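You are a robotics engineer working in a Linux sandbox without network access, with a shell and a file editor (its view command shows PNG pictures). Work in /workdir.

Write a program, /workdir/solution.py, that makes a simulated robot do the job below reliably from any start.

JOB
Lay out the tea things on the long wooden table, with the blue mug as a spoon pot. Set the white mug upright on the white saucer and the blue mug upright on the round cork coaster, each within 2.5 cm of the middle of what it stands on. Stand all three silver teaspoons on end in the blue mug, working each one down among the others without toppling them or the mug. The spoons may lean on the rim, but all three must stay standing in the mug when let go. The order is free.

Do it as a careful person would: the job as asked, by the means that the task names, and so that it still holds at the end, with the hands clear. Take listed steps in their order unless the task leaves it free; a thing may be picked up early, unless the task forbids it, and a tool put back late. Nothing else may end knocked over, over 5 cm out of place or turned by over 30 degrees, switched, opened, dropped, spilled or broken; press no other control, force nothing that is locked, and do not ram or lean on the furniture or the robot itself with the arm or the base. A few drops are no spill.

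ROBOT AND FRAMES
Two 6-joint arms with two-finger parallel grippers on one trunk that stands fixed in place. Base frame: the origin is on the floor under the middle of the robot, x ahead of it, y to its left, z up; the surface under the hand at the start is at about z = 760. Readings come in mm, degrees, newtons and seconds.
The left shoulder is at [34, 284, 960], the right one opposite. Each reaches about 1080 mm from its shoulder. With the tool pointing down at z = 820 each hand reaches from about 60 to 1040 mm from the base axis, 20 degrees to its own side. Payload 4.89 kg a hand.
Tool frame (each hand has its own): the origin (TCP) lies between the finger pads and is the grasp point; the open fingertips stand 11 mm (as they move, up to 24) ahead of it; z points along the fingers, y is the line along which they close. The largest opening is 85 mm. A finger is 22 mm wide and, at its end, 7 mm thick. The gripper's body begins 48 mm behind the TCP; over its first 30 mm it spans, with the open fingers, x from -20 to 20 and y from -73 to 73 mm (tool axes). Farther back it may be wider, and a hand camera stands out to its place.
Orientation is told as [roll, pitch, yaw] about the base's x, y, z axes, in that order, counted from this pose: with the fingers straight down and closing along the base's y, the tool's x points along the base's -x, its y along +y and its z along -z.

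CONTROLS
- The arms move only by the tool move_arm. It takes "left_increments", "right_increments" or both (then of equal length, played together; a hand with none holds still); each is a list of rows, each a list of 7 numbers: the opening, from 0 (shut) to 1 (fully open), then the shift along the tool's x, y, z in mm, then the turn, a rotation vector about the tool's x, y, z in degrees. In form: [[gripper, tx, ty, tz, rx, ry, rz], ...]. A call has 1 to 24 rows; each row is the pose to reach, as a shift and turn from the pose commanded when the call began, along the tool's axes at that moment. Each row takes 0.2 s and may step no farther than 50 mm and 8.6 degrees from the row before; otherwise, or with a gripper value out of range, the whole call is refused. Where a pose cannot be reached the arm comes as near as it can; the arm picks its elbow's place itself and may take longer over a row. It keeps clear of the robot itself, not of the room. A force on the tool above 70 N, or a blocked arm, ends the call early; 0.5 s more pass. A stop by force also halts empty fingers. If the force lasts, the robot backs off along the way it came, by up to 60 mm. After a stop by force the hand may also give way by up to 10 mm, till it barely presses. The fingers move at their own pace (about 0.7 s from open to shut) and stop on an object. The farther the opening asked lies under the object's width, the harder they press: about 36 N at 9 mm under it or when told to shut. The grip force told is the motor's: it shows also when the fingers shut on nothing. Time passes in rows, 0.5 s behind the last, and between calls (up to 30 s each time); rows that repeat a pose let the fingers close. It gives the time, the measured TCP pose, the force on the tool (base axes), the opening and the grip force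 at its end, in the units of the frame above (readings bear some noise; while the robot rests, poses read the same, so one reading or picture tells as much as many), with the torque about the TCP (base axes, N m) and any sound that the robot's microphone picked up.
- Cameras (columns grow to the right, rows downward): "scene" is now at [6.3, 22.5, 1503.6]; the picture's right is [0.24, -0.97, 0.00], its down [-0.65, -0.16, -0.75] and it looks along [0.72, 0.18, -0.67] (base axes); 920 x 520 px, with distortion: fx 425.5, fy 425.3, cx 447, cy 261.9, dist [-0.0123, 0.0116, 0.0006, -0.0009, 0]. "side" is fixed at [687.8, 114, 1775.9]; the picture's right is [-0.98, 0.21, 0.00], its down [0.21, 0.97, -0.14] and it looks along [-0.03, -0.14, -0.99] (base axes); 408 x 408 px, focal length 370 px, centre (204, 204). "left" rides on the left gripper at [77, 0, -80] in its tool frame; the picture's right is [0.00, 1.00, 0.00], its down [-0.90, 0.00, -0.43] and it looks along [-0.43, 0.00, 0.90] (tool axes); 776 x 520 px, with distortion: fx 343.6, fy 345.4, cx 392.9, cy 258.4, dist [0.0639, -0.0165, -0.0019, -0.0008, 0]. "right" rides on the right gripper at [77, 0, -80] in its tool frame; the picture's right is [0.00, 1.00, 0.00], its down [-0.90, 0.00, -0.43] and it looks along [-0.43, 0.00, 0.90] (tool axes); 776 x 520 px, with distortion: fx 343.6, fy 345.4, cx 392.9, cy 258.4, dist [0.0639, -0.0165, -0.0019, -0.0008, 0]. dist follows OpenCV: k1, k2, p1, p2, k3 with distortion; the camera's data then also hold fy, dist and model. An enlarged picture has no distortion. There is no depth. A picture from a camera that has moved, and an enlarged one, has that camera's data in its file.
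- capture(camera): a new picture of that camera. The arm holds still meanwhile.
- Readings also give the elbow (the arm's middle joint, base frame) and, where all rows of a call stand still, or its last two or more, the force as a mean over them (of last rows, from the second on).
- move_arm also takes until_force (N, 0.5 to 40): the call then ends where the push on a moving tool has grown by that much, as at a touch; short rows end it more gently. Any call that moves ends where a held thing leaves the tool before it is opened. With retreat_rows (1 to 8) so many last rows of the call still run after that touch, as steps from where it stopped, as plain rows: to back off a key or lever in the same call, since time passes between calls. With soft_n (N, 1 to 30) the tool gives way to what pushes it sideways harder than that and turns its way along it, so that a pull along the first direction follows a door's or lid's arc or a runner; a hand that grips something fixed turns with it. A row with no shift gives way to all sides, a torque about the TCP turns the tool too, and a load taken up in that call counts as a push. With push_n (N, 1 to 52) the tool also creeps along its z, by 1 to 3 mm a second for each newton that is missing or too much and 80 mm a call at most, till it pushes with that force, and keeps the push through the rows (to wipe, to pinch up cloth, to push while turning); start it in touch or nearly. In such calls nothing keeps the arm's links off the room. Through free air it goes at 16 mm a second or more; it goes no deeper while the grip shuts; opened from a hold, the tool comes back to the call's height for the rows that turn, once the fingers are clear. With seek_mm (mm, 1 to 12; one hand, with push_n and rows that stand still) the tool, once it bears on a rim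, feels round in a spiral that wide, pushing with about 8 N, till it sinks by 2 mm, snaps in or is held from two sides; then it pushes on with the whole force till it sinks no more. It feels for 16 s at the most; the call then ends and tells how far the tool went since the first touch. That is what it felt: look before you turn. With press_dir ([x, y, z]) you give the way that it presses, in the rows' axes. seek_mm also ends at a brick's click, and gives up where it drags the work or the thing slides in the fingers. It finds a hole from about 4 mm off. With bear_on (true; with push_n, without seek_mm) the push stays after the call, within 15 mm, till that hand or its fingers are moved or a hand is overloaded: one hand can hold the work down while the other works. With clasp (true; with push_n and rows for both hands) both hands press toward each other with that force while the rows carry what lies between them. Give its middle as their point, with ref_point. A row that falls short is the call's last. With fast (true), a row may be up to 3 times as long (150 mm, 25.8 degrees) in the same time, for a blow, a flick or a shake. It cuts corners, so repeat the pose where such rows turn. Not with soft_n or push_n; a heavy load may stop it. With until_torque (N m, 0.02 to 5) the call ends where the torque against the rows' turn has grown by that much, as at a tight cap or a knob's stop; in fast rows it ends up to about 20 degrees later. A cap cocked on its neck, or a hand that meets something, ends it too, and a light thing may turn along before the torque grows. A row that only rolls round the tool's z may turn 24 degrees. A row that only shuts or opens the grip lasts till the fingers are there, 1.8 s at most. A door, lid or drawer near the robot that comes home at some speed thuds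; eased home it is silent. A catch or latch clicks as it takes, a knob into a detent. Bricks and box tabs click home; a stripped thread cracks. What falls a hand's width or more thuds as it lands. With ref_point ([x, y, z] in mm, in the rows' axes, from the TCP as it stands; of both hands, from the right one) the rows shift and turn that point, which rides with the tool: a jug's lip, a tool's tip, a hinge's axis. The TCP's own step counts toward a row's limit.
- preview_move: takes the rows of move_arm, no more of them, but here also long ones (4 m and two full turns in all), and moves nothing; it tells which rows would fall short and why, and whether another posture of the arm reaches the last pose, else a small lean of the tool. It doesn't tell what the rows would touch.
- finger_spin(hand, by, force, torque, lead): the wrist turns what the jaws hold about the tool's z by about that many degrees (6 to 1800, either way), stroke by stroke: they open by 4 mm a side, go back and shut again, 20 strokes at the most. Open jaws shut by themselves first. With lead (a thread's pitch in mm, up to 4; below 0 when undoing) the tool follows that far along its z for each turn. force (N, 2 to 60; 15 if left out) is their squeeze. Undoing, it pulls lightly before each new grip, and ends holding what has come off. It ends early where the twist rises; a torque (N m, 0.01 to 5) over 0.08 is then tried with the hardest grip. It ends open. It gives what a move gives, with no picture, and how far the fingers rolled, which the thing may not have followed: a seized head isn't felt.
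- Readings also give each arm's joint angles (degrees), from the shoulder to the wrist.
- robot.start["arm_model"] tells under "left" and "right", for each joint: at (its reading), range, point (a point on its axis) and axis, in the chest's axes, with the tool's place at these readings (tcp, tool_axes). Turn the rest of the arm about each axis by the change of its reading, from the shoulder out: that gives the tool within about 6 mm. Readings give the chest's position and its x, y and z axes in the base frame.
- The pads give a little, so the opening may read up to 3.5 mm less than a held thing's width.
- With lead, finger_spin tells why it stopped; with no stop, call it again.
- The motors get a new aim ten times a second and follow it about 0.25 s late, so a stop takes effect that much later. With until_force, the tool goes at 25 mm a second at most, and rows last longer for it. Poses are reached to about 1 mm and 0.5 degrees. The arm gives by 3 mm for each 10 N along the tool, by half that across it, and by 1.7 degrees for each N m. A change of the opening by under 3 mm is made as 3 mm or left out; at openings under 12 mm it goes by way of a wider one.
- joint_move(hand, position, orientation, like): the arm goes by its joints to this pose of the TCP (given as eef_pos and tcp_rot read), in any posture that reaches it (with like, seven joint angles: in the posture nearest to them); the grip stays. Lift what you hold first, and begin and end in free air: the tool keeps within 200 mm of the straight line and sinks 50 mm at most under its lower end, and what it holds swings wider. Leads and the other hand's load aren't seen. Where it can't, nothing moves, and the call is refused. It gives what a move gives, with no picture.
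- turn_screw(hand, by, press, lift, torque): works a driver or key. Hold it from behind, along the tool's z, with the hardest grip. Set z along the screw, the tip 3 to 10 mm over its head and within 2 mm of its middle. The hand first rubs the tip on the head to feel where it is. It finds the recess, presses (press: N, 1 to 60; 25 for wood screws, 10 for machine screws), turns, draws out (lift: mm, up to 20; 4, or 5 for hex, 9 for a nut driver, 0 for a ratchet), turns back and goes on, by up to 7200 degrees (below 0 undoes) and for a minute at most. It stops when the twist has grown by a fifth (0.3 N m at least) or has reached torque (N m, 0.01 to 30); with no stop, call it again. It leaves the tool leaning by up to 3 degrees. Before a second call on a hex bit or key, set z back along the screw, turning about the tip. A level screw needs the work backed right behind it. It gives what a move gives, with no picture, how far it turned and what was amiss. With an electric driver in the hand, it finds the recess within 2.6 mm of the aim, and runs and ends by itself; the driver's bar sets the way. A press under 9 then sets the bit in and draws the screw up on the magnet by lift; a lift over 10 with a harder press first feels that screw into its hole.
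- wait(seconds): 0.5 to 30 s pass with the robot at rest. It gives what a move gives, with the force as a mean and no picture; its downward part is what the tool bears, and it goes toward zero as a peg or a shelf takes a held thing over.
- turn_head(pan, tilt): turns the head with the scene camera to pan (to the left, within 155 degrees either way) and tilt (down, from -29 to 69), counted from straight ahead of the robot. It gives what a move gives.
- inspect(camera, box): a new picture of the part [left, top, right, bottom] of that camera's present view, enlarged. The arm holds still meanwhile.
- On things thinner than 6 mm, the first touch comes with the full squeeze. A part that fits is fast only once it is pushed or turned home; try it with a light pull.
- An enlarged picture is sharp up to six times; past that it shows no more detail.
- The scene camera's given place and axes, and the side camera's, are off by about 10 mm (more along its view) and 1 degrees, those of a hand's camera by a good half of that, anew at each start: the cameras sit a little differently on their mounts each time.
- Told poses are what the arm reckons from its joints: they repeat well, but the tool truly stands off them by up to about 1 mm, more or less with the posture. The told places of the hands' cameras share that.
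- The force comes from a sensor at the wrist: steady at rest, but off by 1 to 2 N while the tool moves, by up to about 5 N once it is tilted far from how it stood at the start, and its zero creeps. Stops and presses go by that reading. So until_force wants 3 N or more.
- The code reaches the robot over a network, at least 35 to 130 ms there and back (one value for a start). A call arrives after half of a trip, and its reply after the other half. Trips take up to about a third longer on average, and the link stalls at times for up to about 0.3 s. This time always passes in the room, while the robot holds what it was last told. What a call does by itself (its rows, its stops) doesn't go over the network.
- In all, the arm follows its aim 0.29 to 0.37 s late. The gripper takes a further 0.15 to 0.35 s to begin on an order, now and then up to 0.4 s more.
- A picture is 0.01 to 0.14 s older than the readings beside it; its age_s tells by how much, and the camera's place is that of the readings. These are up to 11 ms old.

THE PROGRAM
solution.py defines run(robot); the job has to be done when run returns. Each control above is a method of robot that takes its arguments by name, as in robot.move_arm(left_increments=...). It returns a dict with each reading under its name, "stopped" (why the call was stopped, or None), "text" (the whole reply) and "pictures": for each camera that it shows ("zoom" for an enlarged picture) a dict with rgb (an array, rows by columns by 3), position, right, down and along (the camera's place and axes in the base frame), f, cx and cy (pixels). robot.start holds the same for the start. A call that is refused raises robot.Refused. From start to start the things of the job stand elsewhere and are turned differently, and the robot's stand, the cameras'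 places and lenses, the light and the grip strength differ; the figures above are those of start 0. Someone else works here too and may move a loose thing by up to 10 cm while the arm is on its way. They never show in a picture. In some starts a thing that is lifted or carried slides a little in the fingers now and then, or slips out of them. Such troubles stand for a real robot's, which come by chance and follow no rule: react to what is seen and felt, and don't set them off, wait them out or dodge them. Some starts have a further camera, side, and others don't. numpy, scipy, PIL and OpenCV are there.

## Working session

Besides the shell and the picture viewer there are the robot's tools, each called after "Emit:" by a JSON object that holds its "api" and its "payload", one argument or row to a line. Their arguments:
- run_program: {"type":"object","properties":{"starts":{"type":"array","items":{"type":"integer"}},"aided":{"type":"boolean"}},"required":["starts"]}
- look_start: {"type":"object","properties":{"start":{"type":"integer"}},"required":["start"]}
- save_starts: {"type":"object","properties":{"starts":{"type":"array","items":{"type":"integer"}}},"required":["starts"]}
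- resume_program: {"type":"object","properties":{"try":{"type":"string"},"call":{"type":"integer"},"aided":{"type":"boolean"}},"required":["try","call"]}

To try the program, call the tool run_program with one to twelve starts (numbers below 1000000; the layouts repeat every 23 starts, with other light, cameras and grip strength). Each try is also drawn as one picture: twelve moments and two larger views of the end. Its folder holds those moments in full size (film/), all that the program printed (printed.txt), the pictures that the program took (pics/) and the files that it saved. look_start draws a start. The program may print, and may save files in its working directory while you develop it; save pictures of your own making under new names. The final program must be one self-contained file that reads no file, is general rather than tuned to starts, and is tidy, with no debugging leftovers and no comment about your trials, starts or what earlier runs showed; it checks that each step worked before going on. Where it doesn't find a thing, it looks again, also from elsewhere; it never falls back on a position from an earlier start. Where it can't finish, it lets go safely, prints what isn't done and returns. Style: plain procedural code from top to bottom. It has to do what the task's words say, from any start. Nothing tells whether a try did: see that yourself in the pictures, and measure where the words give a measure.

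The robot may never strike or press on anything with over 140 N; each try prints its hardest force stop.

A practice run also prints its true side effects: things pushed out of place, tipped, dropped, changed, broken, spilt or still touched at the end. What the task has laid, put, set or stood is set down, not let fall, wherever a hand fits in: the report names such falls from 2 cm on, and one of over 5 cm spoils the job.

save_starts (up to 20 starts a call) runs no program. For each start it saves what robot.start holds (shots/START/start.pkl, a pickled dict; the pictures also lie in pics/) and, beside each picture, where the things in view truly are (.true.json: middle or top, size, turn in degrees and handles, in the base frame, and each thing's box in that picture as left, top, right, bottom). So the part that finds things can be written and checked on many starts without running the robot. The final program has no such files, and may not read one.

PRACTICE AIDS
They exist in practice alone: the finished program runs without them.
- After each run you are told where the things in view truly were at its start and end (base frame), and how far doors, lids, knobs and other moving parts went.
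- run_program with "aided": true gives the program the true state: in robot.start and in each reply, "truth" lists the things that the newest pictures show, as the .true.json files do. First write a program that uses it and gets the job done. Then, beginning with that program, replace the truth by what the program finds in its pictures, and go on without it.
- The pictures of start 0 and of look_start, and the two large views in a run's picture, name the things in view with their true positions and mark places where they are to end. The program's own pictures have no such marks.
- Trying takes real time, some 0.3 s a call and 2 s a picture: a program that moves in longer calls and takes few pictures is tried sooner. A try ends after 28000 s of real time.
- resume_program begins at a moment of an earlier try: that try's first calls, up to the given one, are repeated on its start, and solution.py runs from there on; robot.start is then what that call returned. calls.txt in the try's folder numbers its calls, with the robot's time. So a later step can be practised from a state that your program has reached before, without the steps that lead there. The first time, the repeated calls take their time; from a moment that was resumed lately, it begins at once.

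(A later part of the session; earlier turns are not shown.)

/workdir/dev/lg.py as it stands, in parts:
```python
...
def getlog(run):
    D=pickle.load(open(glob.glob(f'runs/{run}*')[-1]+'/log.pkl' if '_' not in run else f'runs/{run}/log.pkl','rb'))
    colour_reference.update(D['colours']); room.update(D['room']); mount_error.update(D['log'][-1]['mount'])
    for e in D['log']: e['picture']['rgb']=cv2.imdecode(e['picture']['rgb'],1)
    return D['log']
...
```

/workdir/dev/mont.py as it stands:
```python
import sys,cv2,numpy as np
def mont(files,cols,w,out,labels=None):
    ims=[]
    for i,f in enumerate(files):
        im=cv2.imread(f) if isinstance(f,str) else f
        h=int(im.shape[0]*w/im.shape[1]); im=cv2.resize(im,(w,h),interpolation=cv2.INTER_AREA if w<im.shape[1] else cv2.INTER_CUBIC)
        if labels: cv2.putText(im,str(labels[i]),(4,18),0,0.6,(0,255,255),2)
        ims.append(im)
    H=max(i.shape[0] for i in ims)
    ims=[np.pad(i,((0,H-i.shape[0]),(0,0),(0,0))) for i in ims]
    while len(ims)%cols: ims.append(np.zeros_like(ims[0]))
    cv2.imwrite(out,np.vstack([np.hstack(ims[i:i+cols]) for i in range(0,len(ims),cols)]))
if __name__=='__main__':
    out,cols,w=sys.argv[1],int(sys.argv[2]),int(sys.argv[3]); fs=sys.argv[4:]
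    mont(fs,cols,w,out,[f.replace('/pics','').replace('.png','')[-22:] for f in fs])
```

```bash
cd /workdir && cat src/c_plan.py
```

```text
# ---------------------------------------------------------------- clearance

NO_SPHERES = np.zeros((0, 4))
STAND_SIZE = {"saucer": (76.0, 20.0), "coaster": (51.0, 6.0)}
SPOON_SPHERES = np.array([(x, 0, np.interp(x, [-45, 15], [1.3, 12.5]), 4) for x in range(-66, 30, 8)]
                         + [(x, y, 8, 6.5) for x, y in ((36, -5), (36, 5), (47, -8), (47, 8), (58, -5), (58, 5), (64, 0))])
MUG_SPHERES = np.array([(0, 0, 40, 40), (0, 0, 60, 40)]
                       + [(*(28 * heading(a))[:2], z, 12) for a in range(0, 360, 45) for z in (10, 85)]
                       + [(r, 0, z, 9) for r, z in HANDLE_LOOP], float)


def sphere_gap(spheres, others):
    flat = spheres.reshape(-1, 4)
    gap = np.full(len(flat), 1e3)
    for first in range(0, len(others), 16):
        some = others[first:first + 16]
        gap = np.minimum(gap, (cdist(some[:, :3], flat[:, :3]) - some[:, 3:]).min(0))
    return gap.reshape(spheres.shape[:-1]) - spheres[..., 3]


def spoon_spheres(spoons):
    return np.concatenate([NO_SPHERES] + [placed(SPOON_SPHERES, *spoon) for spoon in spoons])


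def clearance(spheres, others=NO_SPHERES, skip=None):
    """The gap of each sphere to the clutter, the table's ends, the mugs and stands, and the other spheres."""
    points = spheres[..., :3]
    index = np.moveaxis((points - CELLS[0, 0]) / CELL, -1, 0)
    gap = ndimage.map_coordinates(room["distance"], index, order=1, mode="nearest")
    gap = np.minimum(gap, np.minimum(points[..., 1] - room["ends"][0], room["ends"][1] - points[..., 1]))
    for name, foot in things.items():
        if name == skip:
            continue
        r, z = flat_distance(points, foot), points[..., 2] - foot[2]
        if name in STAND_OF:
            aside, above = np.abs(r - MUG_RADIUS + MUG_WALL / 2) - MUG_WALL / 2, z - MUG_HEIGHT
            others = np.concatenate([others, placed(MUG_SPHERES[-len(HANDLE_LOOP):], foot, turn("z", handles[name]))])
        else:
            aside, above = r - STAND_SIZE[name][0], z - STAND_SIZE[name][1]
        gap = np.minimum(gap, np.hypot(np.maximum(aside, 0), np.maximum(above, 0)))
    return np.minimum(gap - spheres[..., 3], sphere_gap(spheres, others))


def arm_clearance(hand, q, width, others=NO_SPHERES, skip=None):
    """The smallest gap of the pads and that of the rest of the arm; the pads may come down to the table."""
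    spheres = arm_spheres(hand, q, width)
    gap = clearance(spheres, others, skip)
    rest = np.minimum(gap, spheres[..., 2] - spheres[..., 3] - TABLE)[..., PAD_SPHERES:].min(-1)
    return gap[..., :PAD_SPHERES].min(-1), np.where(within_limits(q), rest, -100.0)


def arm_hull(hand, q):
    """Fewer and somewhat larger spheres round an arm, for the other arm to keep away from."""
    fingers = np.array([(0, y, z, 38) for y in (-45, 0, 45) for z in (-5, -55)], float)
    p, axes, _ = forward_kinematics(hand, q)
    body = arm_spheres(hand, q, FULL_OPEN)[..., -len(LINK_RADII) - 6:, :]
    return np.concatenate([placed(fingers, p, axes), body], -2).reshape(-1, 4)


def reachable(q):
    """Whether the arm can pass through each list of postures without a jump."""
    return within_limits(q).all(-1) & (np.abs(np.diff(q, axis=-2)) < 75).all((-1, -2))


def risk(gap, margin):
    """A cost that is small beyond the margin and grows fast within it."""
    return np.exp(np.minimum(-3 * gap / margin, 12))


def exposure(points):
    """How bad it would be if a load fell from these points: high up, over clutter or near the edge."""
    return (points[..., 2] - TABLE) / 100 + 2 * risk(map_value(room["bare"], points) + 15, 70) + \
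        6 * risk(map_value(room["inside"], points) + 15, 90)


def free_spot(near, radius, others):
    """A bare place on the table that both arms reach well."""
    grid = plane_grid(AREA_MIDDLE, (260, 260), 10, TABLE).reshape(-1, 3)
    gap = clearance(np.column_stack([grid + 10 * UP, np.zeros(len(grid))]), others)
    gap = np.minimum(gap, np.minimum(map_value(room["bare"], grid), map_value(room["inside"], grid)))
    reach = np.maximum(*(flat_distance(grid, ARM_BASE * MIRROR[hand]) for hand in HANDS))
    cost = 30 * risk(gap - radius, 40) + flat_distance(grid, near) / 200 + np.maximum(reach - 780, 0) / 20
    return grid[cost.argmin()]


# ---------------------------------------------------------------- planning

def plan_route(hand, goal, load):
    """Postures between which the arm goes to the goal; load holds the spheres of what the hand carries."""
    start, count = joints(hand), 260
    noise = random.normal([0, -7, 0, 0, 0, 0], [12, 9, 14, 14, 12, 10], (count, 2, 6))
    noise[..., 3] += noise[..., 1] + noise[..., 2]
    noise[::2, 1] = noise[::2, 0]
    noise *= np.linspace(0, 1.6, count)[:, None, None]
    vias = start + np.sort(random.uniform(0, 1, (count, 2, 1)), 1) * (goal - start) + noise
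    corners = np.concatenate([np.tile(start, (count, 1, 1)), np.clip(vias, JOINT_LOW + 1, JOINT_HIGH - 1),
                              np.tile(goal, (count, 1, 1))], 1)
    share = np.linspace(0, 1, 14)[:, None]
    q = (corners[:, :-1, None] * (1 - share) + corners[:, 1:, None] * share).reshape(count, -1, 6)
    others = np.concatenate([arm_hull(OTHER[hand], joints(OTHER[hand])), spoon_spheres(standing)])
    spheres = arm_spheres(hand, q, max(opening[hand], grip_width(hand)))
    p, axes, _ = forward_kinematics(hand, q)
    spheres = np.concatenate([spheres, placed(load, p, axes)], -2)
    gap = np.minimum(clearance(spheres, others), spheres[..., 2] - spheres[..., 3] - TABLE).min(-1)
    travel = np.linalg.norm(np.diff(spheres[..., :3], axis=1), axis=-1).max(-1)
    toll = 1 + 40 * risk(gap, 40) + (3 * exposure(spheres[..., -1, :3]) if len(load) else 0)
    cost = (travel * (toll[:, 1:] + toll[:, :-1])).sum(1)
    cost[gap.min(1) < min(gap[0, 0] - 3, gap[0, -1] - 3, 15)] = np.inf
    return corners[cost.argmin()] if np.isfinite(cost.min()) else None


def plan_view(hand, point, busy, side=None):
    """A posture from which the hand's camera sees the point, clear of the other arm's postures in busy."""
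    count = 2500
    axes = tool_axes(random.uniform(-180, 180, count), random.uniform(-25, 50, count), random.uniform(-25, 25, count))
    sight = apply(axes, np.column_stack([random.uniform(-0.4, -0.1, count), random.uniform(-0.4, 0.4, count), np.ones(count)]))
    eye = point - sight * random.uniform(230, 520, (count, 1))
    q = inverse_kinematics(hand, eye - axes @ CAMERA_PLACE, axes)
    keep = within_limits(q) & (eye[:, 2] - point[2] > 0.7 * flat_distance(eye, point))
    q, eye = q[keep], eye[keep]
    if not len(q):
        return None
    others = np.concatenate([arm_hull(OTHER[hand], busy), spoon_spheres(standing)])
    gap = np.minimum(*arm_clearance(hand, q, FULL_OPEN, others))
    line = point + np.linspace(0.2, 0.9, 10)[:, None] * (eye - point)[:, None]
    line = np.concatenate([line, np.zeros(line.shape[:2] + (1,))], -1)
    blocked = risk(clearance(line, arm_spheres(OTHER[hand], busy[-1], 30)).min(1), 60)
    cost = 20 * risk(gap, 60) + 10 * blocked + np.linalg.norm(eye - point, axis=1) / 120
    cost += np.abs(q - joints(hand)).max(1) / 300
    if side is not None:
        cost += 3 * (1 - unit(eye - point) @ side)
    cost[gap < 30] = np.inf
    return q[cost.argmin()] if np.isfinite(cost.min()) else None


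PINCH_OPEN, PINCH_HOVER = 34.0, 65.0


def rim_pinches(count):
    """Tool poses, in the frame of a mug, with one finger inside its wall and one outside."""
    yaw = random.uniform(-180, 180, count)
    axes = tool_axes(yaw, random.uniform(-45, 45, count))
    wall = (MUG_RADIUS - MUG_WALL / 2) * heading(yaw + random.choice([-90, 90], count))
    return wall + (MUG_HEIGHT - 16) * UP - 12 * axes[..., 2], axes


def plan_mug(name, target, hands, held=None):
    """How to take a mug by its rim and carry it, low and upright, to the target.

    With held, the tool's pose in the mug's frame, the mug is in the hand already.
    """
    count, start, best = 5000, things[name], None
    share = np.linspace(0, 1, 9)
    for hand in hands:
        offset, grip = rim_pinches(count) if held is None else (np.tile(held[0], (count, 1)), np.tile(held[1], (count, 1, 1)))
        spin, bow = random.uniform(-1, 1, (2, count, 1)) * np.array([130, 110])[:, None, None]
        lift = random.choice([28, 28, 28, 45, 70, 120], (count, 1))
        feet = start + share[:, None] * (target - start)
        feet = feet + (bow * np.sin(np.pi * share))[..., None] * heading(bearing(target - start) + 90)
        feet[..., 2] = TABLE + np.maximum(lift, 22 + np.interp(share, [0, 1], [stand_height(start), stand_height(target)]))
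        feet = np.concatenate([np.tile(start, (count, 1, 1)), feet, np.tile(target, (count, 1, 1))], 1)
        frames = turn("z", handles[name] + spin * np.r_[0, share, 1])
        p, axes = feet + apply(frames, offset[:, None]), frames @ grip[:, None]
        q = inverse_kinematics(hand, p, axes)
        q_ends = inverse_kinematics(hand, p[:, [0, -1]] + PINCH_HOVER * UP, axes[:, [0, -1]])
        keep = np.flatnonzero(reachable(q) & within_limits(q_ends).all(1))[:900]
        if not len(keep):
            continue
        feet, frames, p, axes, q, q_ends = (part[keep] for part in (feet, frames, p, axes, q, q_ends))
        own = arm_clearance(hand, q[:, 0], PINCH_OPEN, spoon_spheres(standing))
        arm = np.minimum(*arm_clearance(hand, np.concatenate([q, q_ends], 1), PINCH_OPEN, skip=name)).min(1)
        mug = clearance(placed(MUG_SPHERES, feet[:, 2:-1], frames[:, 2:-1]), spoon_spheres(lying), skip=name).min((1, 2))
        cost = 10 * (risk(np.minimum(*own), 8) * (held is None) + risk(arm, 35) + risk(mug, 15))
        cost += 2 * exposure(feet[:, 2:-2]).mean(1) + np.abs(spin[keep, 0]) / 150 + np.abs(bow[keep, 0]) / 200
        cost += (axes[:, 0, 2, 2] + 1) * 5 + 3 * risk(q[..., 2].min(1) - JOINT_LOW[2], 25)
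        if name == "blue mug":
            cost += np.abs(wrap(bearing(frames[:, -1, :, 0]) - bearing(target))) / 150
        cost[(arm < 8) | (mug < 2) | ((np.minimum(*own) < 1) & (held is None))] = np.inf
        i = cost.argmin()
        if np.isfinite(cost[i]) and (best is None or cost[i] < best["cost"]):
            best = dict(cost=cost[i], hand=hand, p=p[i], axes=axes[i], q=q[i], hover=q_ends[i, 0],
                        held=(offset[keep[i]], grip[keep[i]]), handle=bearing(frames[i, -1, :, 0]),
                        gaps=(own[0][i], own[1][i], arm[i], mug[i]))
    return best


def stand_height(point):
    """The height over the table of the rim of a stand that is at this point, if there is one."""
    return max([0.0] + [height for name, (radius, height) in STAND_SIZE.items()
                        if name in things and flat_distance(point, things[name]) < radius + MUG_RADIUS])


SPOON_OPEN, SPOON_HOVER, SPOON_RISE, RELEASE_OPEN = 26.0, 85.0, 115.0, 20.0
SPOON_TIP, SPOON_REST = np.array([70.0, 0.0, 9.0]), np.array([-22.0, 0.0, 5.5])


def spoon_grip(from_end, yaw, tilt):
    """The tool's pose in the frame of a lying spoon, with the fingertips on the table."""
    axes = tool_axes(yaw, tilt)
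    corner = 24 * axes[:, 2] - 11 * np.sign(axes[2, 0].round(6)) * axes[:, 0]
    return np.array([from_end - SPOON_HALF, 0.0, 0.0]) - corner, axes


def pick_cost(hand, spoon, grip):
    """The cost of taking a lying spoon with this grip, and the posture above it."""
    place, frame = spoon
    heights = np.array([SPOON_HOVER, 0.5 * SPOON_HOVER, 0.0])[:, None]
    q = inverse_kinematics(hand, place + frame @ grip[0] + heights * UP, np.tile(frame @ grip[1], (3, 1, 1)))
    others = spoon_spheres([other for other in lying + standing if other is not spoon])
    pads, rest = (gap.min() for gap in arm_clearance(hand, q, SPOON_OPEN, others))
    if pads < -2 or rest < 2:
        return np.inf, q
    return 4 * (risk(pads, 10) + risk(rest, 15) + risk(q[:, 2].min() - JOINT_LOW[2], 15)), q


def leaning_spoon(facing, lean, ahead, aside):
    """Origin and axes of a spoon with its tip on the blue mug's floor and its handle at the rim.

    The hand points toward facing and the handle leans toward lean; ahead and aside place the tip.
    """
    mug = things["blue mug"]
    tip = mug + MUG_FLOOR * UP + ahead[:, None] * heading(lean) + aside[:, None] * heading(lean + 90)
    along = unit(tip - (mug + MUG_HEIGHT * UP + 30.5 * heading(lean)))
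    across = unit(np.cross(along, heading(facing)))
    chord = SPOON_TIP - SPOON_REST
    axes = np.stack([along, across, np.cross(along, across)], -1) @ turn("y", np.degrees(np.arctan2(chord[2], chord[0])))
    return tip - axes @ SPOON_TIP, axes


def insertion_cost(hand, grip, choices):
    """The cost of each way to stand a spoon in the mug, and the postures from above it to the release."""
    mug, (facing, lean, ahead, aside) = things["blue mug"], choices.T
    origins, frames = leaning_spoon(facing, lean, ahead, aside)
    p, axes = origins + frames @ grip[0], frames @ grip[1]
    rises = np.array([SPOON_RISE, 80, 50, 30, 15, 0])[:, None] * UP
    path = np.concatenate([p[:, None] + rises, (p - 35 * axes[..., 2])[:, None] + rises[[-1, 1]]], 1)
    q = inverse_kinematics(hand, path, np.repeat(axes[:, None], path.shape[1], 1))
    earlier = spoon_spheres(standing)
    pads, rest = (gap.min(1) for gap in arm_clearance(hand, q, RELEASE_OPEN, np.concatenate([earlier, spoon_spheres(lying)])))
    spoon = placed(SPOON_SPHERES, origins[:, None] + np.linspace(90, 0, 10)[:, None] * UP, frames[:, None])
    among = sphere_gap(spoon, earlier).min((1, 2))
    wall = MUG_RADIUS - MUG_WALL - (flat_distance(spoon[:, -1, -7:, :3], mug) + spoon[:, -1, -7:, 3]).max(1)
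    upright = np.degrees(np.arccos(-frames[:, 2, 0]))
    sliding = np.degrees(np.arctan2(np.abs(aside), 30.5 - ahead))
    cost = 6 * (risk(pads + 2, 10) + risk(rest, 15) + risk(wall, 5)) + 5 * risk(among, 12)
    cost += risk(upright - 9, 6) + risk(28 - sliding, 14) + 2 * risk(q[..., 2].min(1) - JOINT_LOW[2], 15)
    # The bowls stand one behind the other, the first on the far side; the later handles go to either side.
    tips = origins + frames @ SPOON_TIP
    if not standing:
        cost += np.abs(ahead - 13) / 3 + np.abs(wrap(lean - facing)) / 20
        cost += np.abs(wrap(lean - bearing(mug - ARM_BASE * MIRROR[hand]))) / 40
    elif len(standing) == 1:
        first = bearing(-standing[0][1][:, 0])
        cost += np.abs(np.abs(wrap(lean - first)) - 62) / 15 + np.abs((tips - mug) @ heading(first) + 2) / 4
    cost += 100.0 * ((pads < -3) | (rest < 2) | ~reachable(q))
    insertion_cost.gaps = np.column_stack([pads, rest, among, wall, upright, sliding])
    return cost, q


def plan_insertion(hand, grip):
    """Where a spoon in this grip goes down in the blue mug with the most room."""
    count = 500
    facing = bearing(things["blue mug"] - ARM_BASE * MIRROR[hand]) + random.uniform(-100, 100, count)
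    choices = np.column_stack([facing, facing + random.uniform(-85, 85, count),
                               random.uniform(-20, 16, count), random.uniform(-14, 14, count)])
    for spread, keep in ((1.0, 25), (0.6, 12), (0.3, 6), (0.15, 3)):
        best = choices[insertion_cost(hand, grip, choices)[0].argsort()[:keep]]
        nudge = random.normal(0, spread * np.array([14, 14, 6, 5]), (250, 4))
        choices = np.concatenate([best, best[random.integers(keep, size=250)] + nudge])
        choices[:, 2] = np.clip(choices[:, 2], -22, 17)
    cost, q = insertion_cost(hand, grip, choices)
    i = cost.argmin()
    origin, frame = (part[i] for part in leaning_spoon(*choices.T))
    return dict(cost=cost[i], q=q[i], spoon=(origin, frame), gaps=np.r_[insertion_cost.gaps[i], choices[i]]) if cost[i] < 100 else None


def plan_spoon():
    """The spoon that is best taken next: by which hand, in which grip, and how it goes into the mug."""
    best = None
    for hand in HANDS:
        for yaw in (0, 180):
            grip = spoon_grip(26, yaw, 0)
            picks = [(*pick_cost(hand, spoon, grip), spoon) for spoon in lying]
            cost, q, spoon = min(picks, key=lambda pick: pick[0])
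            insertion = plan_insertion(hand, grip) if np.isfinite(cost) else None
            if insertion is not None and (best is None or cost + insertion["cost"] < best["cost"]):
                best = dict(cost=cost + insertion["cost"], hand=hand, spoon=spoon, grip=grip, q=q, insertion=insertion)
    return best
```

```bash
cd /workdir && cat src/d_move.py src/e_job.py
```

```text
# ---------------------------------------------------------------- moving

def send(robot, hand, positions, axes, **guards):
    """Take the tool through these poses. Tells why it stopped short, or None."""
    for first in range(0, len(positions), 24):
        p, frame = tool_pose(hand)
        shifts = (positions[first:first + 24] - p) @ frame
        turns = Rotation.from_matrix(frame.T @ axes[first:first + 24]).as_rotvec(degrees=True)
        rows = np.column_stack([np.full(len(shifts), opening[hand] / FULL_OPEN), shifts, turns])
        if note(robot.move_arm(**{hand + "_increments": rows.tolist()}, **guards))["stopped"]:
            return state["stopped"]
    return None


def glide(robot, hand, positions, axes=None, step=25.0, **guards):
    """Go in straight lines through one or more poses, by about step mm a row."""
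    p, frame = tool_pose(hand)
    positions = np.vstack([p, positions])
    axes = np.broadcast_to(frame if axes is None else axes, (len(positions) - 1, 3, 3))
    frames = Rotation.from_matrix(np.concatenate([frame[None], axes]))
    lengths = np.maximum(np.linalg.norm(np.diff(positions, axis=0), axis=1) / step,
                         np.degrees((frames[:-1].inv() * frames[1:]).magnitude()) / 4)
    marks = np.r_[0, np.cumsum(np.ceil(lengths + 1e-6))]
    rows = np.arange(1, marks[-1] + 1)
    return send(robot, hand, np.column_stack([np.interp(rows, marks, part) for part in positions.T]),
                Slerp(marks, frames)(rows).as_matrix(), **guards)


def swing(robot, hand, postures, step=42.0):
    """Go through these postures, with the joints turning evenly between them."""
    corners = np.vstack([joints(hand), postures])
    q = np.concatenate([np.linspace(a, b, 400) for a, b in zip(corners, corners[1:])])
    p, axes, _ = forward_kinematics(hand, q)
    frames = Rotation.from_matrix(axes)
    lengths = np.maximum(np.linalg.norm(np.diff(p, axis=0), axis=1) / step,
                         np.degrees((frames[:-1].inv() * frames[1:]).magnitude()) / (step / 6))
    total = np.cumsum(lengths)
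    rows = np.minimum(np.searchsorted(total, np.linspace(0, total[-1], int(total[-1]) + 2)[1:]) + 1, len(q) - 1)
    return send(robot, hand, p[rows], axes[rows])


def travel(robot, hand, goal, load=NO_SPHERES):
    """Go to a posture by a clear route. Tells whether the arm got there."""
    for _ in range(3):
        corners = plan_route(hand, goal, load)
        if corners is not None:
            stopped = swing(robot, hand, corners[1:], 28.0 if len(load) else 42.0)
            return not stopped and np.abs(joints(hand) - goal).max() < 8
    return False


def set_grip(robot, hand, width):
    opening[hand] = width
    note(robot.move_arm(**{hand + "_increments": [[width / FULL_OPEN, 0, 0, 0, 0, 0, 0]] * 2}))


def lower(robot, hand, p, beyond, step=2.0):
    """Go straight down until something is touched, at most beyond mm under p. Tells the height over p."""
    glide(robot, hand, p - beyond * UP, step=step, until_force=3.0)
    return tool_pose(hand)[0][2] - p[2]


def rise(robot, hand, height, **guards):
    return glide(robot, hand, tool_pose(hand)[0] + height * UP, **guards)


def holds(hand):
    return opening[hand] == 0 and 1.5 < grip_width(hand) < 16


def high_posture(hand, x, y, z, yaw):
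    """The posture for a pose with the fingers down, given for the right hand and mirrored for the left."""
    return inverse_kinematics(hand, np.array([x, y, z]) * MIRROR[hand], tool_axes(yaw * MIRROR[hand][1]))


def park(robot, hand):
    """Take a hand out of the way, high up on its own side."""
    goal = high_posture(hand, 400, -350, 1200, 0)
    if np.abs(joints(hand) - goal).max() > 2 and not (room and travel(robot, hand, goal)):
        rise(robot, hand, max(1150 - tool_pose(hand)[0][2], 0))
        swing(robot, hand, goal)


# ---------------------------------------------------------------- looking

SURVEY_POSES = ((450, -130, 0), (660, -80, -80), (750, -130, 0), (740, -230, 80), (760, -200, 150), (520, -280, 90))
KIND_OF = {"white mug": "mug", "blue mug": "mug", "saucer": "saucer", "coaster": "coaster"}
MUG_OUTLINE = np.array([(*(MUG_RADIUS + 3) * heading(a)[:2], z) for a in range(0, 360, 20) for z in (2, MUG_HEIGHT + 3)])
head = {}                                   # the head camera's whole picture, for aiming enlarged ones


def snap(robot, camera, box=None):
    """A picture, with the spheres of the robot as it stood."""
    if box is None:
        picture = robot.capture(camera=camera)["pictures"][camera]
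    else:
        picture = robot.inspect(camera=camera, box=[int(edge) for edge in box])["pictures"]["zoom"]
    body = [arm_spheres(hand, joints(hand), grip_width(hand))[:FINGER_SPHERES if hand == camera else None] for hand in HANDS]
    return dict(picture, camera=camera, robot=np.concatenate(body))


def head_box(point, zoom):
    size = np.array(head["rgb"].shape[1::-1], float)
    corner = np.clip(np.ravel(project(head, point[None])) - size / zoom / 2, 0, size - size / zoom)
    return np.r_[corner, corner + size / zoom]


def look(robot, point):
    """Views of a point from the head and from each hand that has it in sight."""
    pictures = [snap(robot, "scene", head_box(point, 3.0))]
    for hand in HANDS:
        p, axes = tool_pose(hand)
        x, y, z = (point - p) @ axes - CAMERA_PLACE
        if 0 < z < 600 and -1.3 < x / z < 0.3 and abs(y / z) < 1.0:
            pictures.append(snap(robot, hand))
    return [make_view(picture) for picture in pictures]


def watch(robot, hand, point, busy, side=None):
    """Set the idle hand where it sees the point and is out of the other arm's way."""
    busy = np.vstack([joints(OTHER[hand]), busy])
    goal = plan_view(hand, point, busy, side)
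    opening[hand] = FULL_OPEN
    if goal is None or not travel(robot, hand, goal):
        park(robot, hand)


def without(views, names):
    """The views with the named mugs masked."""
    masked = [dict(view, seen=view["seen"].copy()) for view in views]
    for view in masked:
        for name in names:
            blank_out(view, things[name] + MUG_OUTLINE)
    return masked


def locate(views, name, reach):
    """Bring a mug's or stand's place up to date, if it shows within reach of where it was."""
    kind, guess = KIND_OF[name], things[name]
    if kind != "mug":
        views = without(views, [mug for mug in STAND_OF if mug in things])
    for attempt in range(2):
        place, score, shown = fit_round(views, kind, guess, 10)
        debug("locate", name, place, score, shown)
        if score > (0.6 if kind == "mug" else 0.45) and shown > 0.35 and flat_distance(place, guess) < 9:
            things[name] = place
            return True
        guess = round_candidates(views, kind, things[name], reach, guess[2])[0][0]
    return False


def survey(robot):
    """Look over the whole table from many sides and find everything anew."""
    for hand in HANDS:
        opening[hand] = FULL_OPEN
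        park(robot, hand)
    if not head:
        note(robot.turn_head(pan=0, tilt=50))
    head.update(snap(robot, "scene"))
    pictures = [dict(head), snap(robot, "scene", head_box(AREA_MIDDLE, 2.0))]
    for hand in HANDS:
        for x, y, yaw in SURVEY_POSES:
            swing(robot, hand, high_posture(hand, x, y, 1150, yaw))
            pictures.append(snap(robot, hand))
        swing(robot, hand, high_posture(hand, 400, -350, 1200, 0))
    first = not colour_reference
    if first:
        for camera in mount_error:
            learn_colours(camera, [picture for picture in pictures if picture["camera"] == camera])
    views = [make_view(picture) for picture in pictures]
    if first:
        near = [view for view in views if view["camera"] != "scene"]
        marks = [(kind, place) for kind, count in (("mug", 2), ("saucer", 1), ("coaster", 1))
                 for place, _ in round_candidates(near, kind, AREA_MIDDLE, AREA_HALF, slack=10, count=count)]
        calibrate(views, calibrate(views, marks, rough=True), rough=False)
    find_all(views)


def find_all(views):
    things.clear()
    for guess, _ in round_candidates(views, "mug", AREA_MIDDLE, AREA_HALF, TABLE + 3, 5, count=2):
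        place, score, _ = fit_round(views, "mug", guess, 8)
        if score > 0.6:
            things["blue mug" if blueness(views, place) > 0.4 else "white mug"] = place
    bare = without(views, list(things))
    for name in STAND_SIZE:
        guess = round_candidates(bare, name, AREA_MIDDLE, AREA_HALF)[0][0]
        place, score, _ = fit_round(bare, name, guess, 6)
        debug("survey", name, place, score)
        if score > 0.4:
            things[name] = place
    for name in set(STAND_OF) & set(things):
        raised = any(flat_distance(things[name], things[stand]) < 40 for stand in set(STAND_SIZE) & set(things))
        things[name] = fit_round(views, "mug", at_height(things[name], STAND_TOP if raised else TABLE), 5)[0]
        handles[name] = handle_bearing(views, name, things[name])
    lying.clear()
    for place, yaw, score in spoon_candidates(bare, AREA_MIDDLE, AREA_HALF - [40, 140], 4):
        place, yaw, contrast = fit_spoon(bare, place, yaw)
        debug("spoon", place, yaw, score, contrast)
        if score > 0.42 and contrast > 0.32:
            lying.append((place, turn("z", yaw)))
    map_room(views)
    debug("things", things, handles)


# ---------------------------------------------------------------- the job

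def on_stand(name):
    stand = STAND_OF[name]
    return name in things and stand in things and flat_distance(things[name], things[stand]) < 15


def carry_mug(robot, plan):
    """Carry the held mug to just over its target. Tells whether it is still in the hand."""
    glide(robot, plan["hand"], plan["p"][1:-1], plan["axes"][1:-1], step=18)
    return holds(plan["hand"])


def place_mug(robot, name):
    """Set a mug on its stand, or on the way to it where no one grip reaches both. Tells whether all went as planned."""
    stand, origin = STAND_OF[name], things[name]
    target = at_height(things[stand], STAND_TOP)
    plan = plan_mug(name, target, HANDS)
    if plan is None:
        stand, target = None, free_spot(target, 85, spoon_spheres(lying))
        plan = plan_mug(name, target, HANDS)
    if plan is None:
        return False
    hand = plan["hand"]
    debug("plan", name, hand, plan["cost"], plan["gaps"], plan["handle"])
    park(robot, hand)
    watch(robot, OTHER[hand], target, np.vstack([plan["hover"], plan["q"][::2]]))
    opening[hand] = PINCH_OPEN
    if not travel(robot, hand, plan["hover"]):
        return False
    if not locate(look(robot, origin + MUG_HEIGHT * UP), name, 20) or flat_distance(things[name], origin) > 12:
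        return False
    pinch = plan["p"][0] + things[name] - origin
    glide(robot, hand, pinch + (PINCH_HOVER - 22) * UP, plan["axes"][0])
    if lower(robot, hand, pinch, 0, step=4) > 4:
        return False
    set_grip(robot, hand, 0)
    debug("pinched", grip_width(hand))
    if not holds(hand):
        return False
    while True:
        if not carry_mug(robot, plan):
            return False
        things[name], handles[name] = target + plan["p"][-2] - plan["p"][-1], plan["handle"]
        if stand is None:
            break
        found = locate(look(robot, target), stand, 130)
        if found and flat_distance(things[stand], target) < 8:
            target = at_height(things[stand], STAND_TOP)
            break
        target = at_height(things[stand], STAND_TOP)
        plan = plan_mug(name, target, [hand], plan["held"]) if found else None
        if plan is None:
            return False
    rest = plan["p"][-1] + (target - things[name]) * [1, 1, 0]
    glide(robot, hand, rest + 14 * UP, plan["axes"][-1], step=4, until_force=3.0)
    height = lower(robot, hand, rest, 10)
    debug("set down", height, grip_width(hand))
    set_grip(robot, hand, PINCH_OPEN - 4)
    rise(robot, hand, PINCH_HOVER, step=12)
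    things[name] = target
    return locate(look(robot, target + MUG_HEIGHT * UP), name, 20)


def take_spoon(robot, hand, spoon, grip, hover):
    """Pick up a lying spoon. Tells whether the hand has it."""
    opening[hand] = 50.0
    if not travel(robot, hand, hover):
        return False
    place, yaw, contrast = fit_spoon(look(robot, spoon[0]), spoon[0], bearing(spoon[1][:, 0]))
    debug("hover", place - spoon[0], yaw - bearing(spoon[1][:, 0]), contrast)
    if contrast < 0.32:
        return False
    frame = turn("z", yaw)
    p = place + frame @ grip[0]
    opening[hand] = SPOON_OPEN
    glide(robot, hand, [p + 60 * UP, p + 55 * UP, p + 22 * UP], frame @ grip[1], step=10)
    height = lower(robot, hand, p, 8)
    if abs(height) > 3:
        debug("touch", height)
        return False
    rise(robot, hand, 1.0)
    set_grip(robot, hand, 0)
    debug("gripped", height, grip_width(hand))
    lying[:] = [other for other in lying if other is not spoon]
    if holds(hand):
        rise(robot, hand, 35, step=10)
    return holds(hand)


def held_spheres(grip):
    """The spheres of a held spoon in the tool's frame."""
    return placed(SPOON_SPHERES, -grip[1].T @ grip[0], grip[1].T)


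def stand_spoon(robot):
    """Stand one more spoon in the blue mug. Tells whether all went as planned."""
    plan = plan_spoon()
    if plan is None:
        debug("no spoon plan")
        return False
    hand, grip, insertion, mug = plan["hand"], plan["grip"], plan["insertion"], things["blue mug"]
    debug("plan spoon", hand, grip[1][0, 0], plan["cost"], insertion["gaps"])
    edge_on = insertion["spoon"][1][:, 1]
    edge_on = edge_on * np.sign(edge_on @ (ARM_BASE * MIRROR[OTHER[hand]] - mug))
    if np.abs(joints(hand) - plan["q"][0]).max() > 0 and not standing:
        park(robot, hand)
    watch(robot, OTHER[hand], mug + 130 * UP, np.vstack([plan["q"][::2], insertion["q"][[5, 6, 0]]]), unit(edge_on + UP))
    if not take_spoon(robot, hand, plan["spoon"], grip, plan["q"][0]):
        return False
    if not travel(robot, hand, insertion["q"][0], held_spheres(grip)) or not holds(hand):
        return False
    if not locate(look(robot, mug + 130 * UP), "blue mug", 20):
        return False
    origin, frame = insertion["spoon"]
    origin = origin + things["blue mug"] - mug
    p, axes = origin + frame @ grip[0], frame @ grip[1]
    glide(robot, hand, p + SPOON_RISE * UP, axes)
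    height = lower(robot, hand, p + 14 * UP, 0, step=4) + 14
    if height < 17:
        height = lower(robot, hand, p, 8)
    debug("inserted", height, grip_width(hand), state[hand + "_force"])
    set_grip(robot, hand, RELEASE_OPEN)
    away = tool_pose(hand)[0] - 35 * axes[:, 2]
    glide(robot, hand, [away, away + 80 * UP], step=10)
    standing.append((origin, frame))
    look(robot, mug + 110 * UP)
    return True


def let_go(robot):
    """Put down gently whatever a hand still holds, and take the hand up."""
    for hand in HANDS:
        p = tool_pose(hand)[0]
        if holds(hand):
            lower(robot, hand, at_height(p, TABLE), 0, step=3)
        if opening[hand] == 0:
            set_grip(robot, hand, SPOON_OPEN)
        if p[2] < TABLE + 170:
            rise(robot, hand, 70, step=12)


def run(robot):
    note(robot.start)
    survey(robot)
    for _ in range(12):
        if len(things) < 4:
            went_well = False
        elif not on_stand("white mug"):
            went_well = place_mug(robot, "white mug")
        elif not on_stand("blue mug"):
            went_well = place_mug(robot, "blue mug")
        elif lying:
            went_well = stand_spoon(robot)
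        else:
            break
        if not went_well:
            debug("SETBACK", state["stopped"])
            let_go(robot)
            survey(robot)
    survey(robot)
```

```bash
cd /workdir && ls runs runs/008_start4 && cat dev/lg.py && sed -n 140,156p runs/008_start4/calls.txt | cut -c1-260; grep -n -i "stop\|gripped" runs/008_start{1,3,4}/printed.txt | cut -c1-260
```

```text
runs:
003_start0
004_start0
005_start0
006_start1
006_start14
006_start18
006_start2
006_start26
006_start34
006_start5
006_start8
007_start0
008_start1
008_start2
008_start3
008_start4
008_start5
008_start6
008_start7
008_start8

runs/008_start4:
calls.txt
film
film.png
log.pkl
pics
printed.txt
solution.py
import sys,pickle,glob,time,json
sys.path.insert(0,'dev')
from mont import mont
for f in sorted(glob.glob('src/*.py')): exec(compile(open(f).read(),f,'exec'))
np.set_printoptions(precision=1,suppress=True,linewidth=170)
def debug(*a): pass
def getlog(run):
    D=pickle.load(open(glob.glob(f'runs/{run}*')[-1]+'/log.pkl' if '_' not in run else f'runs/{run}/log.pkl','rb'))
    colour_reference.update(D['colours']); room.update(D['room']); mount_error.update(D['log'][-1]['mount'])
    for e in D['log']: e['picture']['rgb']=cv2.imdecode(e['picture']['rgb'],1)
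    return D['log']
def at(e):
    state.update(e['state']); things.clear(); things.update(e['things']); handles.update(e['handles']); lying[:]=e['lying']; standing[:]=e['standing']; opening.update(e['opening'])
def bgr(e): return e['picture']['rgb'][...,::-1].copy()
if __name__=='__main__':
    L=getlog(sys.argv[1]); ks=[int(k) for k in sys.argv[4:]]
    mont([bgr(L[k]) for k in ks],int(sys.argv[2]),int(sys.argv[3]),'dev/m1.png',[f"{k} {L[k]['picture']['camera']}" for k in ks])
140 278.3 s capture
141 278.4 s capture
142 280.8 s move_arm
143 286.6 s move_arm
144 287.6 s move_arm
145 287.7 s inspect
146 287.8 s capture
147 290.1 s move_arm
148 293.4 s move_arm
149 294.3 s move_arm
150 295.9 s move_arm
151 297.4 s move_arm
152 303.5 s move_arm
153 304.9 s move_arm
154 310.0 s move_arm
155 313.6 s move_arm
156 313.6 s capture
runs/008_start1/printed.txt:22:[82 166.9 p34] gripped -0.40 2.90
runs/008_start1/printed.txt:24:[89 177.8 p36] STOP stopped in row 11 (left hand): the held thing left the tool; the commanded pose is now the measured one
runs/008_start1/printed.txt:28:[102 205.1 p41] gripped -0.40 8.50
runs/008_start1/printed.txt:39:[144 302.0 p58] gripped -0.20 3.20
runs/008_start1/printed.txt:44:[168 348.5 p66] gripped -0.30 8.80
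runs/008_start1/printed.txt:45:[170 350.0 p66] STOP stopped in row 24 (left hand): the held thing left the tool; the commanded pose is now the measured one
runs/008_start1/printed.txt:46:[170 356.0 p66] SETBACK stopped in row 24 (left hand): the held thing left the tool; the commanded pose is now the measured one
runs/008_start3/printed.txt:22:[84 177.8 p35] gripped -0.80 8.80
runs/008_start3/printed.txt:23:[86 179.4 p35] STOP stopped in row 5 (left hand): the held thing left the tool; the commanded pose is now the measured one
runs/008_start3/printed.txt:24:[86 181.4 p35] SETBACK stopped in row 5 (left hand): the held thing left the tool; the commanded pose is now the measured one
runs/008_start3/printed.txt:34:[127 279.2 p52] gripped -0.60 3.20
runs/008_start3/printed.txt:39:[149 324.3 p59] gripped -1.00 8.50
runs/008_start3/printed.txt:44:[171 366.6 p67] gripped -0.90 8.50
runs/008_start3/printed.txt:45:[172 366.6 p67] STOP stopped in row 4 (left hand): the held thing left the tool; the commanded pose is now the measured one
runs/008_start3/printed.txt:46:[172 367.8 p67] SETBACK stopped in row 4 (left hand): the held thing left the tool; the commanded pose is now the measured one
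runs/008_start4/printed.txt:35:[127 252.9 p54] gripped -0.20 8.30
runs/008_start4/printed.txt:40:[150 295.9 p61] gripped -0.20 8.60
runs/008_start4/printed.txt:41:[152 297.4 p61] STOP stopped in row 24 (left hand): the held thing left the tool; the commanded pose is now the measured one
runs/008_start4/printed.txt:42:[152 303.5 p61] SETBACK stopped in row 24 (left hand): the held thing left the tool; the commanded pose is now the measured one
runs/008_start4/printed.txt:52:[192 397.1 p78] gripped -0.30 8.60
```

```bash
cd /workdir && cat dev/t7.py dev/off.py; ls dev
```

```text
exec(open('dev/off.py').read())
R=pickle.load(open('dev/rooms.pkl','rb'))
def setup(s):
    T=truth_of(s); sa=T['saucer'][0]
    r,s0=min(R.values(),key=lambda e:flat_distance(e[1],sa))
    d=np.rint((sa-s0)[:2]/CELL).astype(int)
    room.update({k:np.roll(v,d,(0,1)) for k,v in r.items() if k!='ends'}); room['ends']=(r['ends'][0]+(sa-s0)[1],r['ends'][1])
    things.clear(); things.update({n:T[n][0] for n in T if n!='spoons'}); handles.update({n:T[n][1] for n in STAND_OF})
    lying[:]=[(p,turn('z',y)) for p,y in T['spoons']]; standing[:]=[]
    return T
f=lambda a:' '.join(f'{x:.0f}' for x in a)
if __name__=='__main__':
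  for s in map(int,sys.argv[1:]) if len(sys.argv)>1 else range(23):
    t0=time.time(); T=setup(s); print(s,'coaster',f(things['coaster'][:2]),len(lying))
    for n in ('white mug','blue mug'):
        tg=at_height(things[STAND_OF[n]],STAND_TOP); P=plan_mug(n,tg,HANDS)
        if P is None: print('   NONE',n)
        else:
            print(f"   {n[:5]} {P['hand'][0]} c{P['cost']:.1f} gaps {f(P['gaps'])} tilt {np.degrees(np.arccos(-P['axes'][0][2,2])):.0f} lift {P['p'][5,2]-P['p'][0,2]:.0f} h {P['handle']:.0f}",end=';'); handles[n]=P['handle']
        things[n]=tg
    print()
    while lying:
        P=plan_spoon()
        if P is None: print('   NO SPOON',[(f(p[:2]),round(bearing(a[:,0]))) for p,a in lying]); break
        I=P['insertion']; print(f"   {P['hand'][0]}{int(P['grip'][1][0,0]>0)} c{P['cost']:.1f} {f(I['gaps'])}",end=';')
        lying[:]=[o for o in lying if o is not P['spoon']]; standing.append(I['spoon'])
    print(' t',round(time.time()-t0))
import sys,pickle,glob,time,json
sys.path.insert(0,'dev')
from mont import mont
for f in sorted(glob.glob('src/*.py')): exec(compile(open(f).read(),f,'exec'))
def truth_of(s):
    seen={}
    for f in glob.glob(f'shots/{s%23}/pics/*.true.json')+glob.glob(f'shots/{s%23+23}/pics/*.true.json'):
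        for t in json.load(open(f))['things']: seen[(t['name'],tuple(t.get('centre',t.get('top'))))]=t
    T={'spoons':[]}
    for (n,c),t in seen.items():
        c=np.array(c)
        if n=='mug' and 'centre' in t: T['blue mug' if t['yaw'] in (110,-70) else 'white mug']=(at_height(c-18.5*heading(t['yaw']),760),t['yaw'])
        if n in('saucer','coaster') and 'top' in t: T[n]=(at_height(c,760),0)
        if n=='teaspoon': T['spoons'].append((at_height(c,760),t['yaw']))
    return T
def load(s,run='006'):
    P=pickle.load(open(f'runs/{run}_start{s}/pics.pkl','rb'))
    for c in mount_error:
        mount_error[c]=np.zeros(6); learn_colours(c,[p for p in P.values() if p['camera']==c])
    V={}
    for k,p in P.items():
        for h in HANDS:
            x,y,z,yaw=(400,-400,1200,0)
            if k[:-1]==h: x,y,yaw=[(450,-130,0),(660,-80,-80),(750,-130,0),(740,-230,80),(760,-200,150),(520,-280,90)][int(k[-1])]; z=1150
            q=inverse_kinematics(h,np.array([x,y,z])*MIRROR[h],tool_axes(yaw*MIRROR[h][1]))
            state[h+'_joint angles']=np.insert(q,2,0); state[h+'_gripper_width']=85
        p['robot']=np.concatenate([arm_spheres(h,joints(h),85)[:21 if h==p['camera'] else None] for h in HANDS]); V[k]=make_view(p)
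    return V
SS=[1,2,5,8,14,18,26,34]
np.set_printoptions(precision=1,suppress=True,linewidth=170)
def debug(*a): pass
base.py
build.sh
cal.pkl
e1.py
e2.py
e3.py
e4.py
hook.py
lg.py
m1.png
m2.png
mont.py
o1.txt
o2.txt
off.py
pm.py
rooms.pkl
summ.py
t1.py
t2.py
t3.py
t4.py
t5.py
t6.py
t7.py
t8.py
vis.py
```

```bash
cd /workdir && grep -h "set down\|pinched" runs/008_start{1,2,3,4,5,6,7,8}/printed.txt | cut -c1-100 | paste - - - - ; sed -n 20,27p runs/008_start1/printed.txt | cut -c1-250; sed -n 20,26p runs/008_start3/printed.txt | cut -c1-250;  sed -n 40,47p runs/008_start3/printed.txt | cut -c1-250; tail -12 runs/008_start3/printed.txt | cut -c1-400
python - <<'E'
__name__='x'
exec(open('dev/lg.py').read())
L=getlog('008_start3')
print(L[58]['truth'] if isinstance(L[58]['truth'],list) else L[58]['truth'].keys())
print({k:v for k,v in L[58]['state'].items()})
E
```

```text
[41 94.2 p17] pinched 6.50	[47 103.7 p20] set down 2.21 5.90	[60 129.3 p25] pinched 6.50	[67 141.7 p28] set down 0.05 6.50
[41 95.2 p17] pinched 0.00	[81 189.3 p34] pinched 6.40	[87 198.7 p37] set down 1.80 6.40	[100 218.2 p42] pinched 6.80
[107 229.1 p45] set down 2.25 6.40	[42 102.8 p17] pinched 6.80	[48 112.0 p20] set down 9.76 6.50	[62 137.0 p26] pinched 6.50
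[68 146.0 p29] set down 1.75 6.50	[41 94.4 p17] pinched 6.50	[48 105.8 p20] set down 4.31 6.10	[62 129.8 p26] pinched 8.30
[107 223.3 p46] pinched 6.50	[113 230.1 p49] set down 0.56 6.50	[41 96.4 p17] pinched 6.40	[47 106.1 p20] set down 1.51 6.40
[61 129.4 p26] pinched 7.20	[68 140.2 p29] set down 0.53 7.20	[41 93.9 p17] pinched 0.00	[81 186.9 p34] pinched 5.60
[87 197.8 p37] set down 1.12 5.60	[101 221.8 p43] pinched 7.60	[108 232.8 p46] set down 0.23 7.60	[40 93.5 p16] pinched 6.00
[46 103.2 p19] set down 0.77 6.00	[98 212.5 p42] pinched 6.80	[104 221.1 p45] set down 0.56 6.80	[77 171.1 p34] pinched 6.80
[84 182.5 p37] set down 0.06 6.50	[97 204.2 p42] pinched 5.70	[103 213.0 p45] set down -0.39 5.70	
[72 145.0 p31] plan spoon left 1.00 3.31 [  8.4  11.5 993.5  12.6  12.8   2.7 -33.2 -32.8   6.9  -1.1]
[78 158.5 p34] hover [0.3 1.1 0. ] 0.00 0.60
[82 166.9 p34] gripped -0.40 2.90
[87 176.7 p36] locate blue mug [885.3 -53.8 766. ] 1.31 1.77
[89 177.8 p36] STOP stopped in row 11 (left hand): the held thing left the tool; the commanded pose is now the measured one
[89 180.4 p36] inserted 74.92 0.00 (-2.00 3.90 -1.00)
[93 185.3 p38] plan spoon left 1.00 5.99 [  4.9   8.6   5.6   9.6  19.2  22.8 -30.6  32.8  -0.2  12.9]
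[98 196.8 p41] hover [0.3 0.2 0. ] 0.30 0.66
[73 149.6 p32] plan spoon left -1.00 4.03 [  7.9  11.7 993.5  10.9  13.   12.6   8.3   5.6   7.3  -5.2]
[80 168.4 p35] hover [0.3 0.1 0. ] -0.30 0.83
[84 177.8 p35] gripped -0.80 8.80
[86 179.4 p35] STOP stopped in row 5 (left hand): the held thing left the tool; the commanded pose is now the measured one
[86 181.4 p35] SETBACK stopped in row 5 (left hand): the held thing left the tool; the commanded pose is now the measured one
[118 236.3 p49] survey saucer [ 699.8 -164.9  760. ] 0.95
[118 236.3 p49] survey coaster [863.7  48.  760. ] 0.73
[153 331.9 p61] locate blue mug [861.4  51.3 766. ] 1.34 1.08
[157 343.1 p61] inserted -2.56 8.50 (-0.60 -2.20 1.60)
[162 347.9 p64] plan spoon left 1.00 7.83 [  7.    8.3  -0.1   6.3  16.   27.  -21.9 -53.6   4.8 -13.1]
[167 357.1 p67] hover [-0.3 -0.3  0. ] 0.00 0.84
[171 366.6 p67] gripped -0.90 8.50
[172 366.6 p67] STOP stopped in row 4 (left hand): the held thing left the tool; the commanded pose is now the measured one
[172 367.8 p67] SETBACK stopped in row 4 (left hand): the held thing left the tool; the commanded pose is now the measured one
[204 423.7 p81] survey saucer [ 699.8 -164.8  760. ] 0.94
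[204 423.7 p81] spoon [ 722.6 -200.5  760. ] 39.50 0.28 0.13
[204 423.7 p81] spoon [ 696.  -120.9  760. ] 1.30 0.28 0.07
[204 423.7 p81] spoon [ 702.6 -202.2  760. ] 6.30 0.27 0.14
[204 423.7 p81] things blue mug:[861.   50.1 766. ] white mug:[ 707.3 -162.3  766. ] saucer:[ 699.8 -164.8  760. ] coaster:[863.7  48.2 760. ] blue mug:111.00 white mug:-117.00
[232 490.1 p95] survey saucer [ 699.7 -164.8  760. ] 0.94
[232 490.1 p95] survey coaster [863.6  48.2 760. ] 0.74
[232 490.1 p95] spoon [794.8 244.9 760. ] -151.50 0.66 0.29
[232 490.1 p95] spoon [ 744.1 -183.1  760. ] 79.50 0.28 0.11
[232 490.1 p95] spoon [ 722.5 -199.9  760. ] 39.90 0.28 0.13
[232 490.1 p95] spoon [ 749.6 -126.3  760. ] 153.20 0.27 0.07
[232 490.1 p95] things blue mug:[861.   50.1 766. ] white mug:[ 707.2 -162.3  766. ] saucer:[ 699.7 -164.8  760. ] coaster:[863.6  48.2 760. ] blue mug:111.00 white mug:-117.00
[232 490.1 p95] end 812.67
[{'name': 'mug', 'centre': [700.0, -179.0, 814.0], 'size': [116.0, 78.0, 95.0], 'yaw': -117.0, 'tilt': 0, 'foot_top_z': [766.0, 861.0], 'handles': [[675.0, -227.0, 822.0]]}, {'name': 'saucer', 'top': [700.0, -165.0, 766.0], 'size': [70.0, 70.0], 'yaw': -90.0}, {'name': 'mug', 'centre': [855.0, 67.0, 813.0], 'size': [116.0, 78.0, 95.0], 'yaw': 111.0, 'tilt': 0, 'foot_top_z': [766.0, 861.0], 'handles': [[836.0, 117.0, 821.0]]}, {'name': 'coaster', 'top': [864.0, 48.0, 766.0], 'size': [80.0, 80.0], 'yaw': 9.0}, {'name': 'teaspoon', 'centre': [890.0, 272.0, 767.0], 'size': [140.0, 29.0, 14.0], 'yaw': -90.0, 'tilt': 0, 'foot_top_z': [760.0, 774.0], 'handles': [[890.0, 291.0, 767.0]]}, {'name': 'mug', 'top': [861.0, 50.0, 773.0], 'size': [51.0, 51.0], 'yaw': 111.0}, {'name': 'teaspoon', 'centre': [887.0, 50.0, 840.0], 'size': [140.0, 29.0, 14.0], 'yaw': -138.0, 'tilt': 101,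 'foot_top_z': [769.0, 911.0], 'handles': [[892.0, 54.0, 858.0]]}, {'name': 'teaspoon', 'centre': [782.0, 294.0, 767.0], 'size': [140.0, 29.0, 14.0], 'yaw': -177.0, 'tilt': 0, 'foot_top_z': [760.0, 774.0], 'handles': [[801.0, 295.0, 767.0]]}, {'name': 'kettle lid', 'centre': [810.0, -346.0, 975.0], 'handles': [[810.0, -329.0, 998.0]], 'moves': 'turns', 'axis': [1.0, 0.0, 0.0], 'pivot': [810.0, -404.0, 975.0], 'now': -0.0, 'shut_open': [0.0, 82.0]}, {'name': 'coaster', 'centre': [864.0, 48.0, 763.0], 'size': [100.0, 100.0, 6.0], 'yaw': 9.0, 'tilt': 0, 'foot_top_z': [760.0, 766.0]}, {'name': 'grey remote mode key', 'centre': [590.0, 301.0, 783.0], 'handles': [[590.0, 301.0, 784.0]], 'moves': 'slides', 'axis': [0.0, 0.0, -1.0], 'now': -0.0, 'shut_open': [0.0, 1.0]}, {'name': 'triple-a battery', 'centre': [613.0, 423.0, 769.0], 'size': [10.0, 10.0, 44.0], 'yaw': -92.0, 'tilt': 90, 'foot_top_z': [763.0, 775.0]}, {'name': 'grey remote plus key', 'centre': [590.0, 283.0, 783.0], 'handles': [[590.0, 283.0, 784.0]], 'moves': 'slides', 'axis': [0.0, 0.0, -1.0], 'now': -0.0, 'shut_open': [0.0, 1.0]}, {'name': 'grey remote power key', 'centre': [589.0, 318.0, 783.0], 'handles': [[589.0, 318.0, 784.0]], 'moves': 'slides', 'axis': [0.0, 0.0, -1.0], 'now': -0.0, 'shut_open': [0.0, 1.0]}, {'name': 'triple-a battery', 'centre': [610.0, 448.0, 769.0], 'size': [10.0, 10.0, 44.0], 'yaw': -86.0, 'tilt': 90, 'foot_top_z': [763.0, 775.0]}, {'name': 'grey remote control', 'centre': [570.0, 300.0, 771.0], 'size': [55.0, 162.0, 22.0], 'yaw': -87.0, 'tilt': 0, 'foot_top_z': [760.0, 782.0]}]
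{'stopped': None, 'clock': 315.0, 'left_eef_pos': [889.7, 315.7, 869.7], 'left_tcp_rot': [0.2, 0.2, -90.2], 'left_force': [-0.3, 0.1, -0.3], 'left_wrist_torque': [-0.02, -0.07, 0.0], 'left_gripper_width': 50.0, 'left_grip_force': 0.1, 'left_joint angles': [-2.0, 54.3, 0.0, 50.0, 104.4, 90.2, -92.2], 'left_elbow': [405.0, 425.0, 1208.1], 'right_eef_pos': [872.1, -116.7, 1081.1], 'right_tcp_rot': [-1.1, -33.3, 61.3], 'right_force': [2.7, 1.1, -0.6], 'right_wrist_torque': [-0.1, 0.34, 0.11], 'right_gripper_width': 85.2, 'right_grip_force': 0.1, 'right_joint angles': [4.2, 39.8, 0.0, 55.8, 116.2, 63.2, -51.8], 'right_elbow': [330.9, -393.1, 1285.9], 'chest position': [-0.0, 0.1, 959.9], 'chest axes': [[1.0, 0.0001, 0.0], [-0.0001, 1.0, 0.0], [0.0, 0.0, 1.0]], 'head pan, tilt': [0.0, 50.0], "left joints allow a turn about the tool's z of": [80.0, -260.0], "right joints allow a turn about the tool's z of": [220.0, -120.0], 'left_mean force': [-0.31, -1.53, 1.62], 'right_mean force': [1.57, 0.29, 0.12], 'stopped in row 5 (left hand)': 'the held thing left the tool; the commanded pose is now the measured one', 'stopped in row 9 (right hand)': "the force on the tool changed by as much as was asked; the commanded pose now lies on the row's line, as far along as the tool got", 'stopped in row 15 (left hand)': "the force on the tool changed by as much as was asked; the commanded pose now lies on the row's line, as far along as the tool got", 'stopped in row 14 (left hand)': "the force on the tool changed by as much as was asked; the commanded pose now lies on the row's line, as far along as the tool got", 'stopped in row 11 (left hand)': "the force on the tool changed by as much as was asked; the commanded pose now lies on the row's line, as far along as the tool got"}
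```

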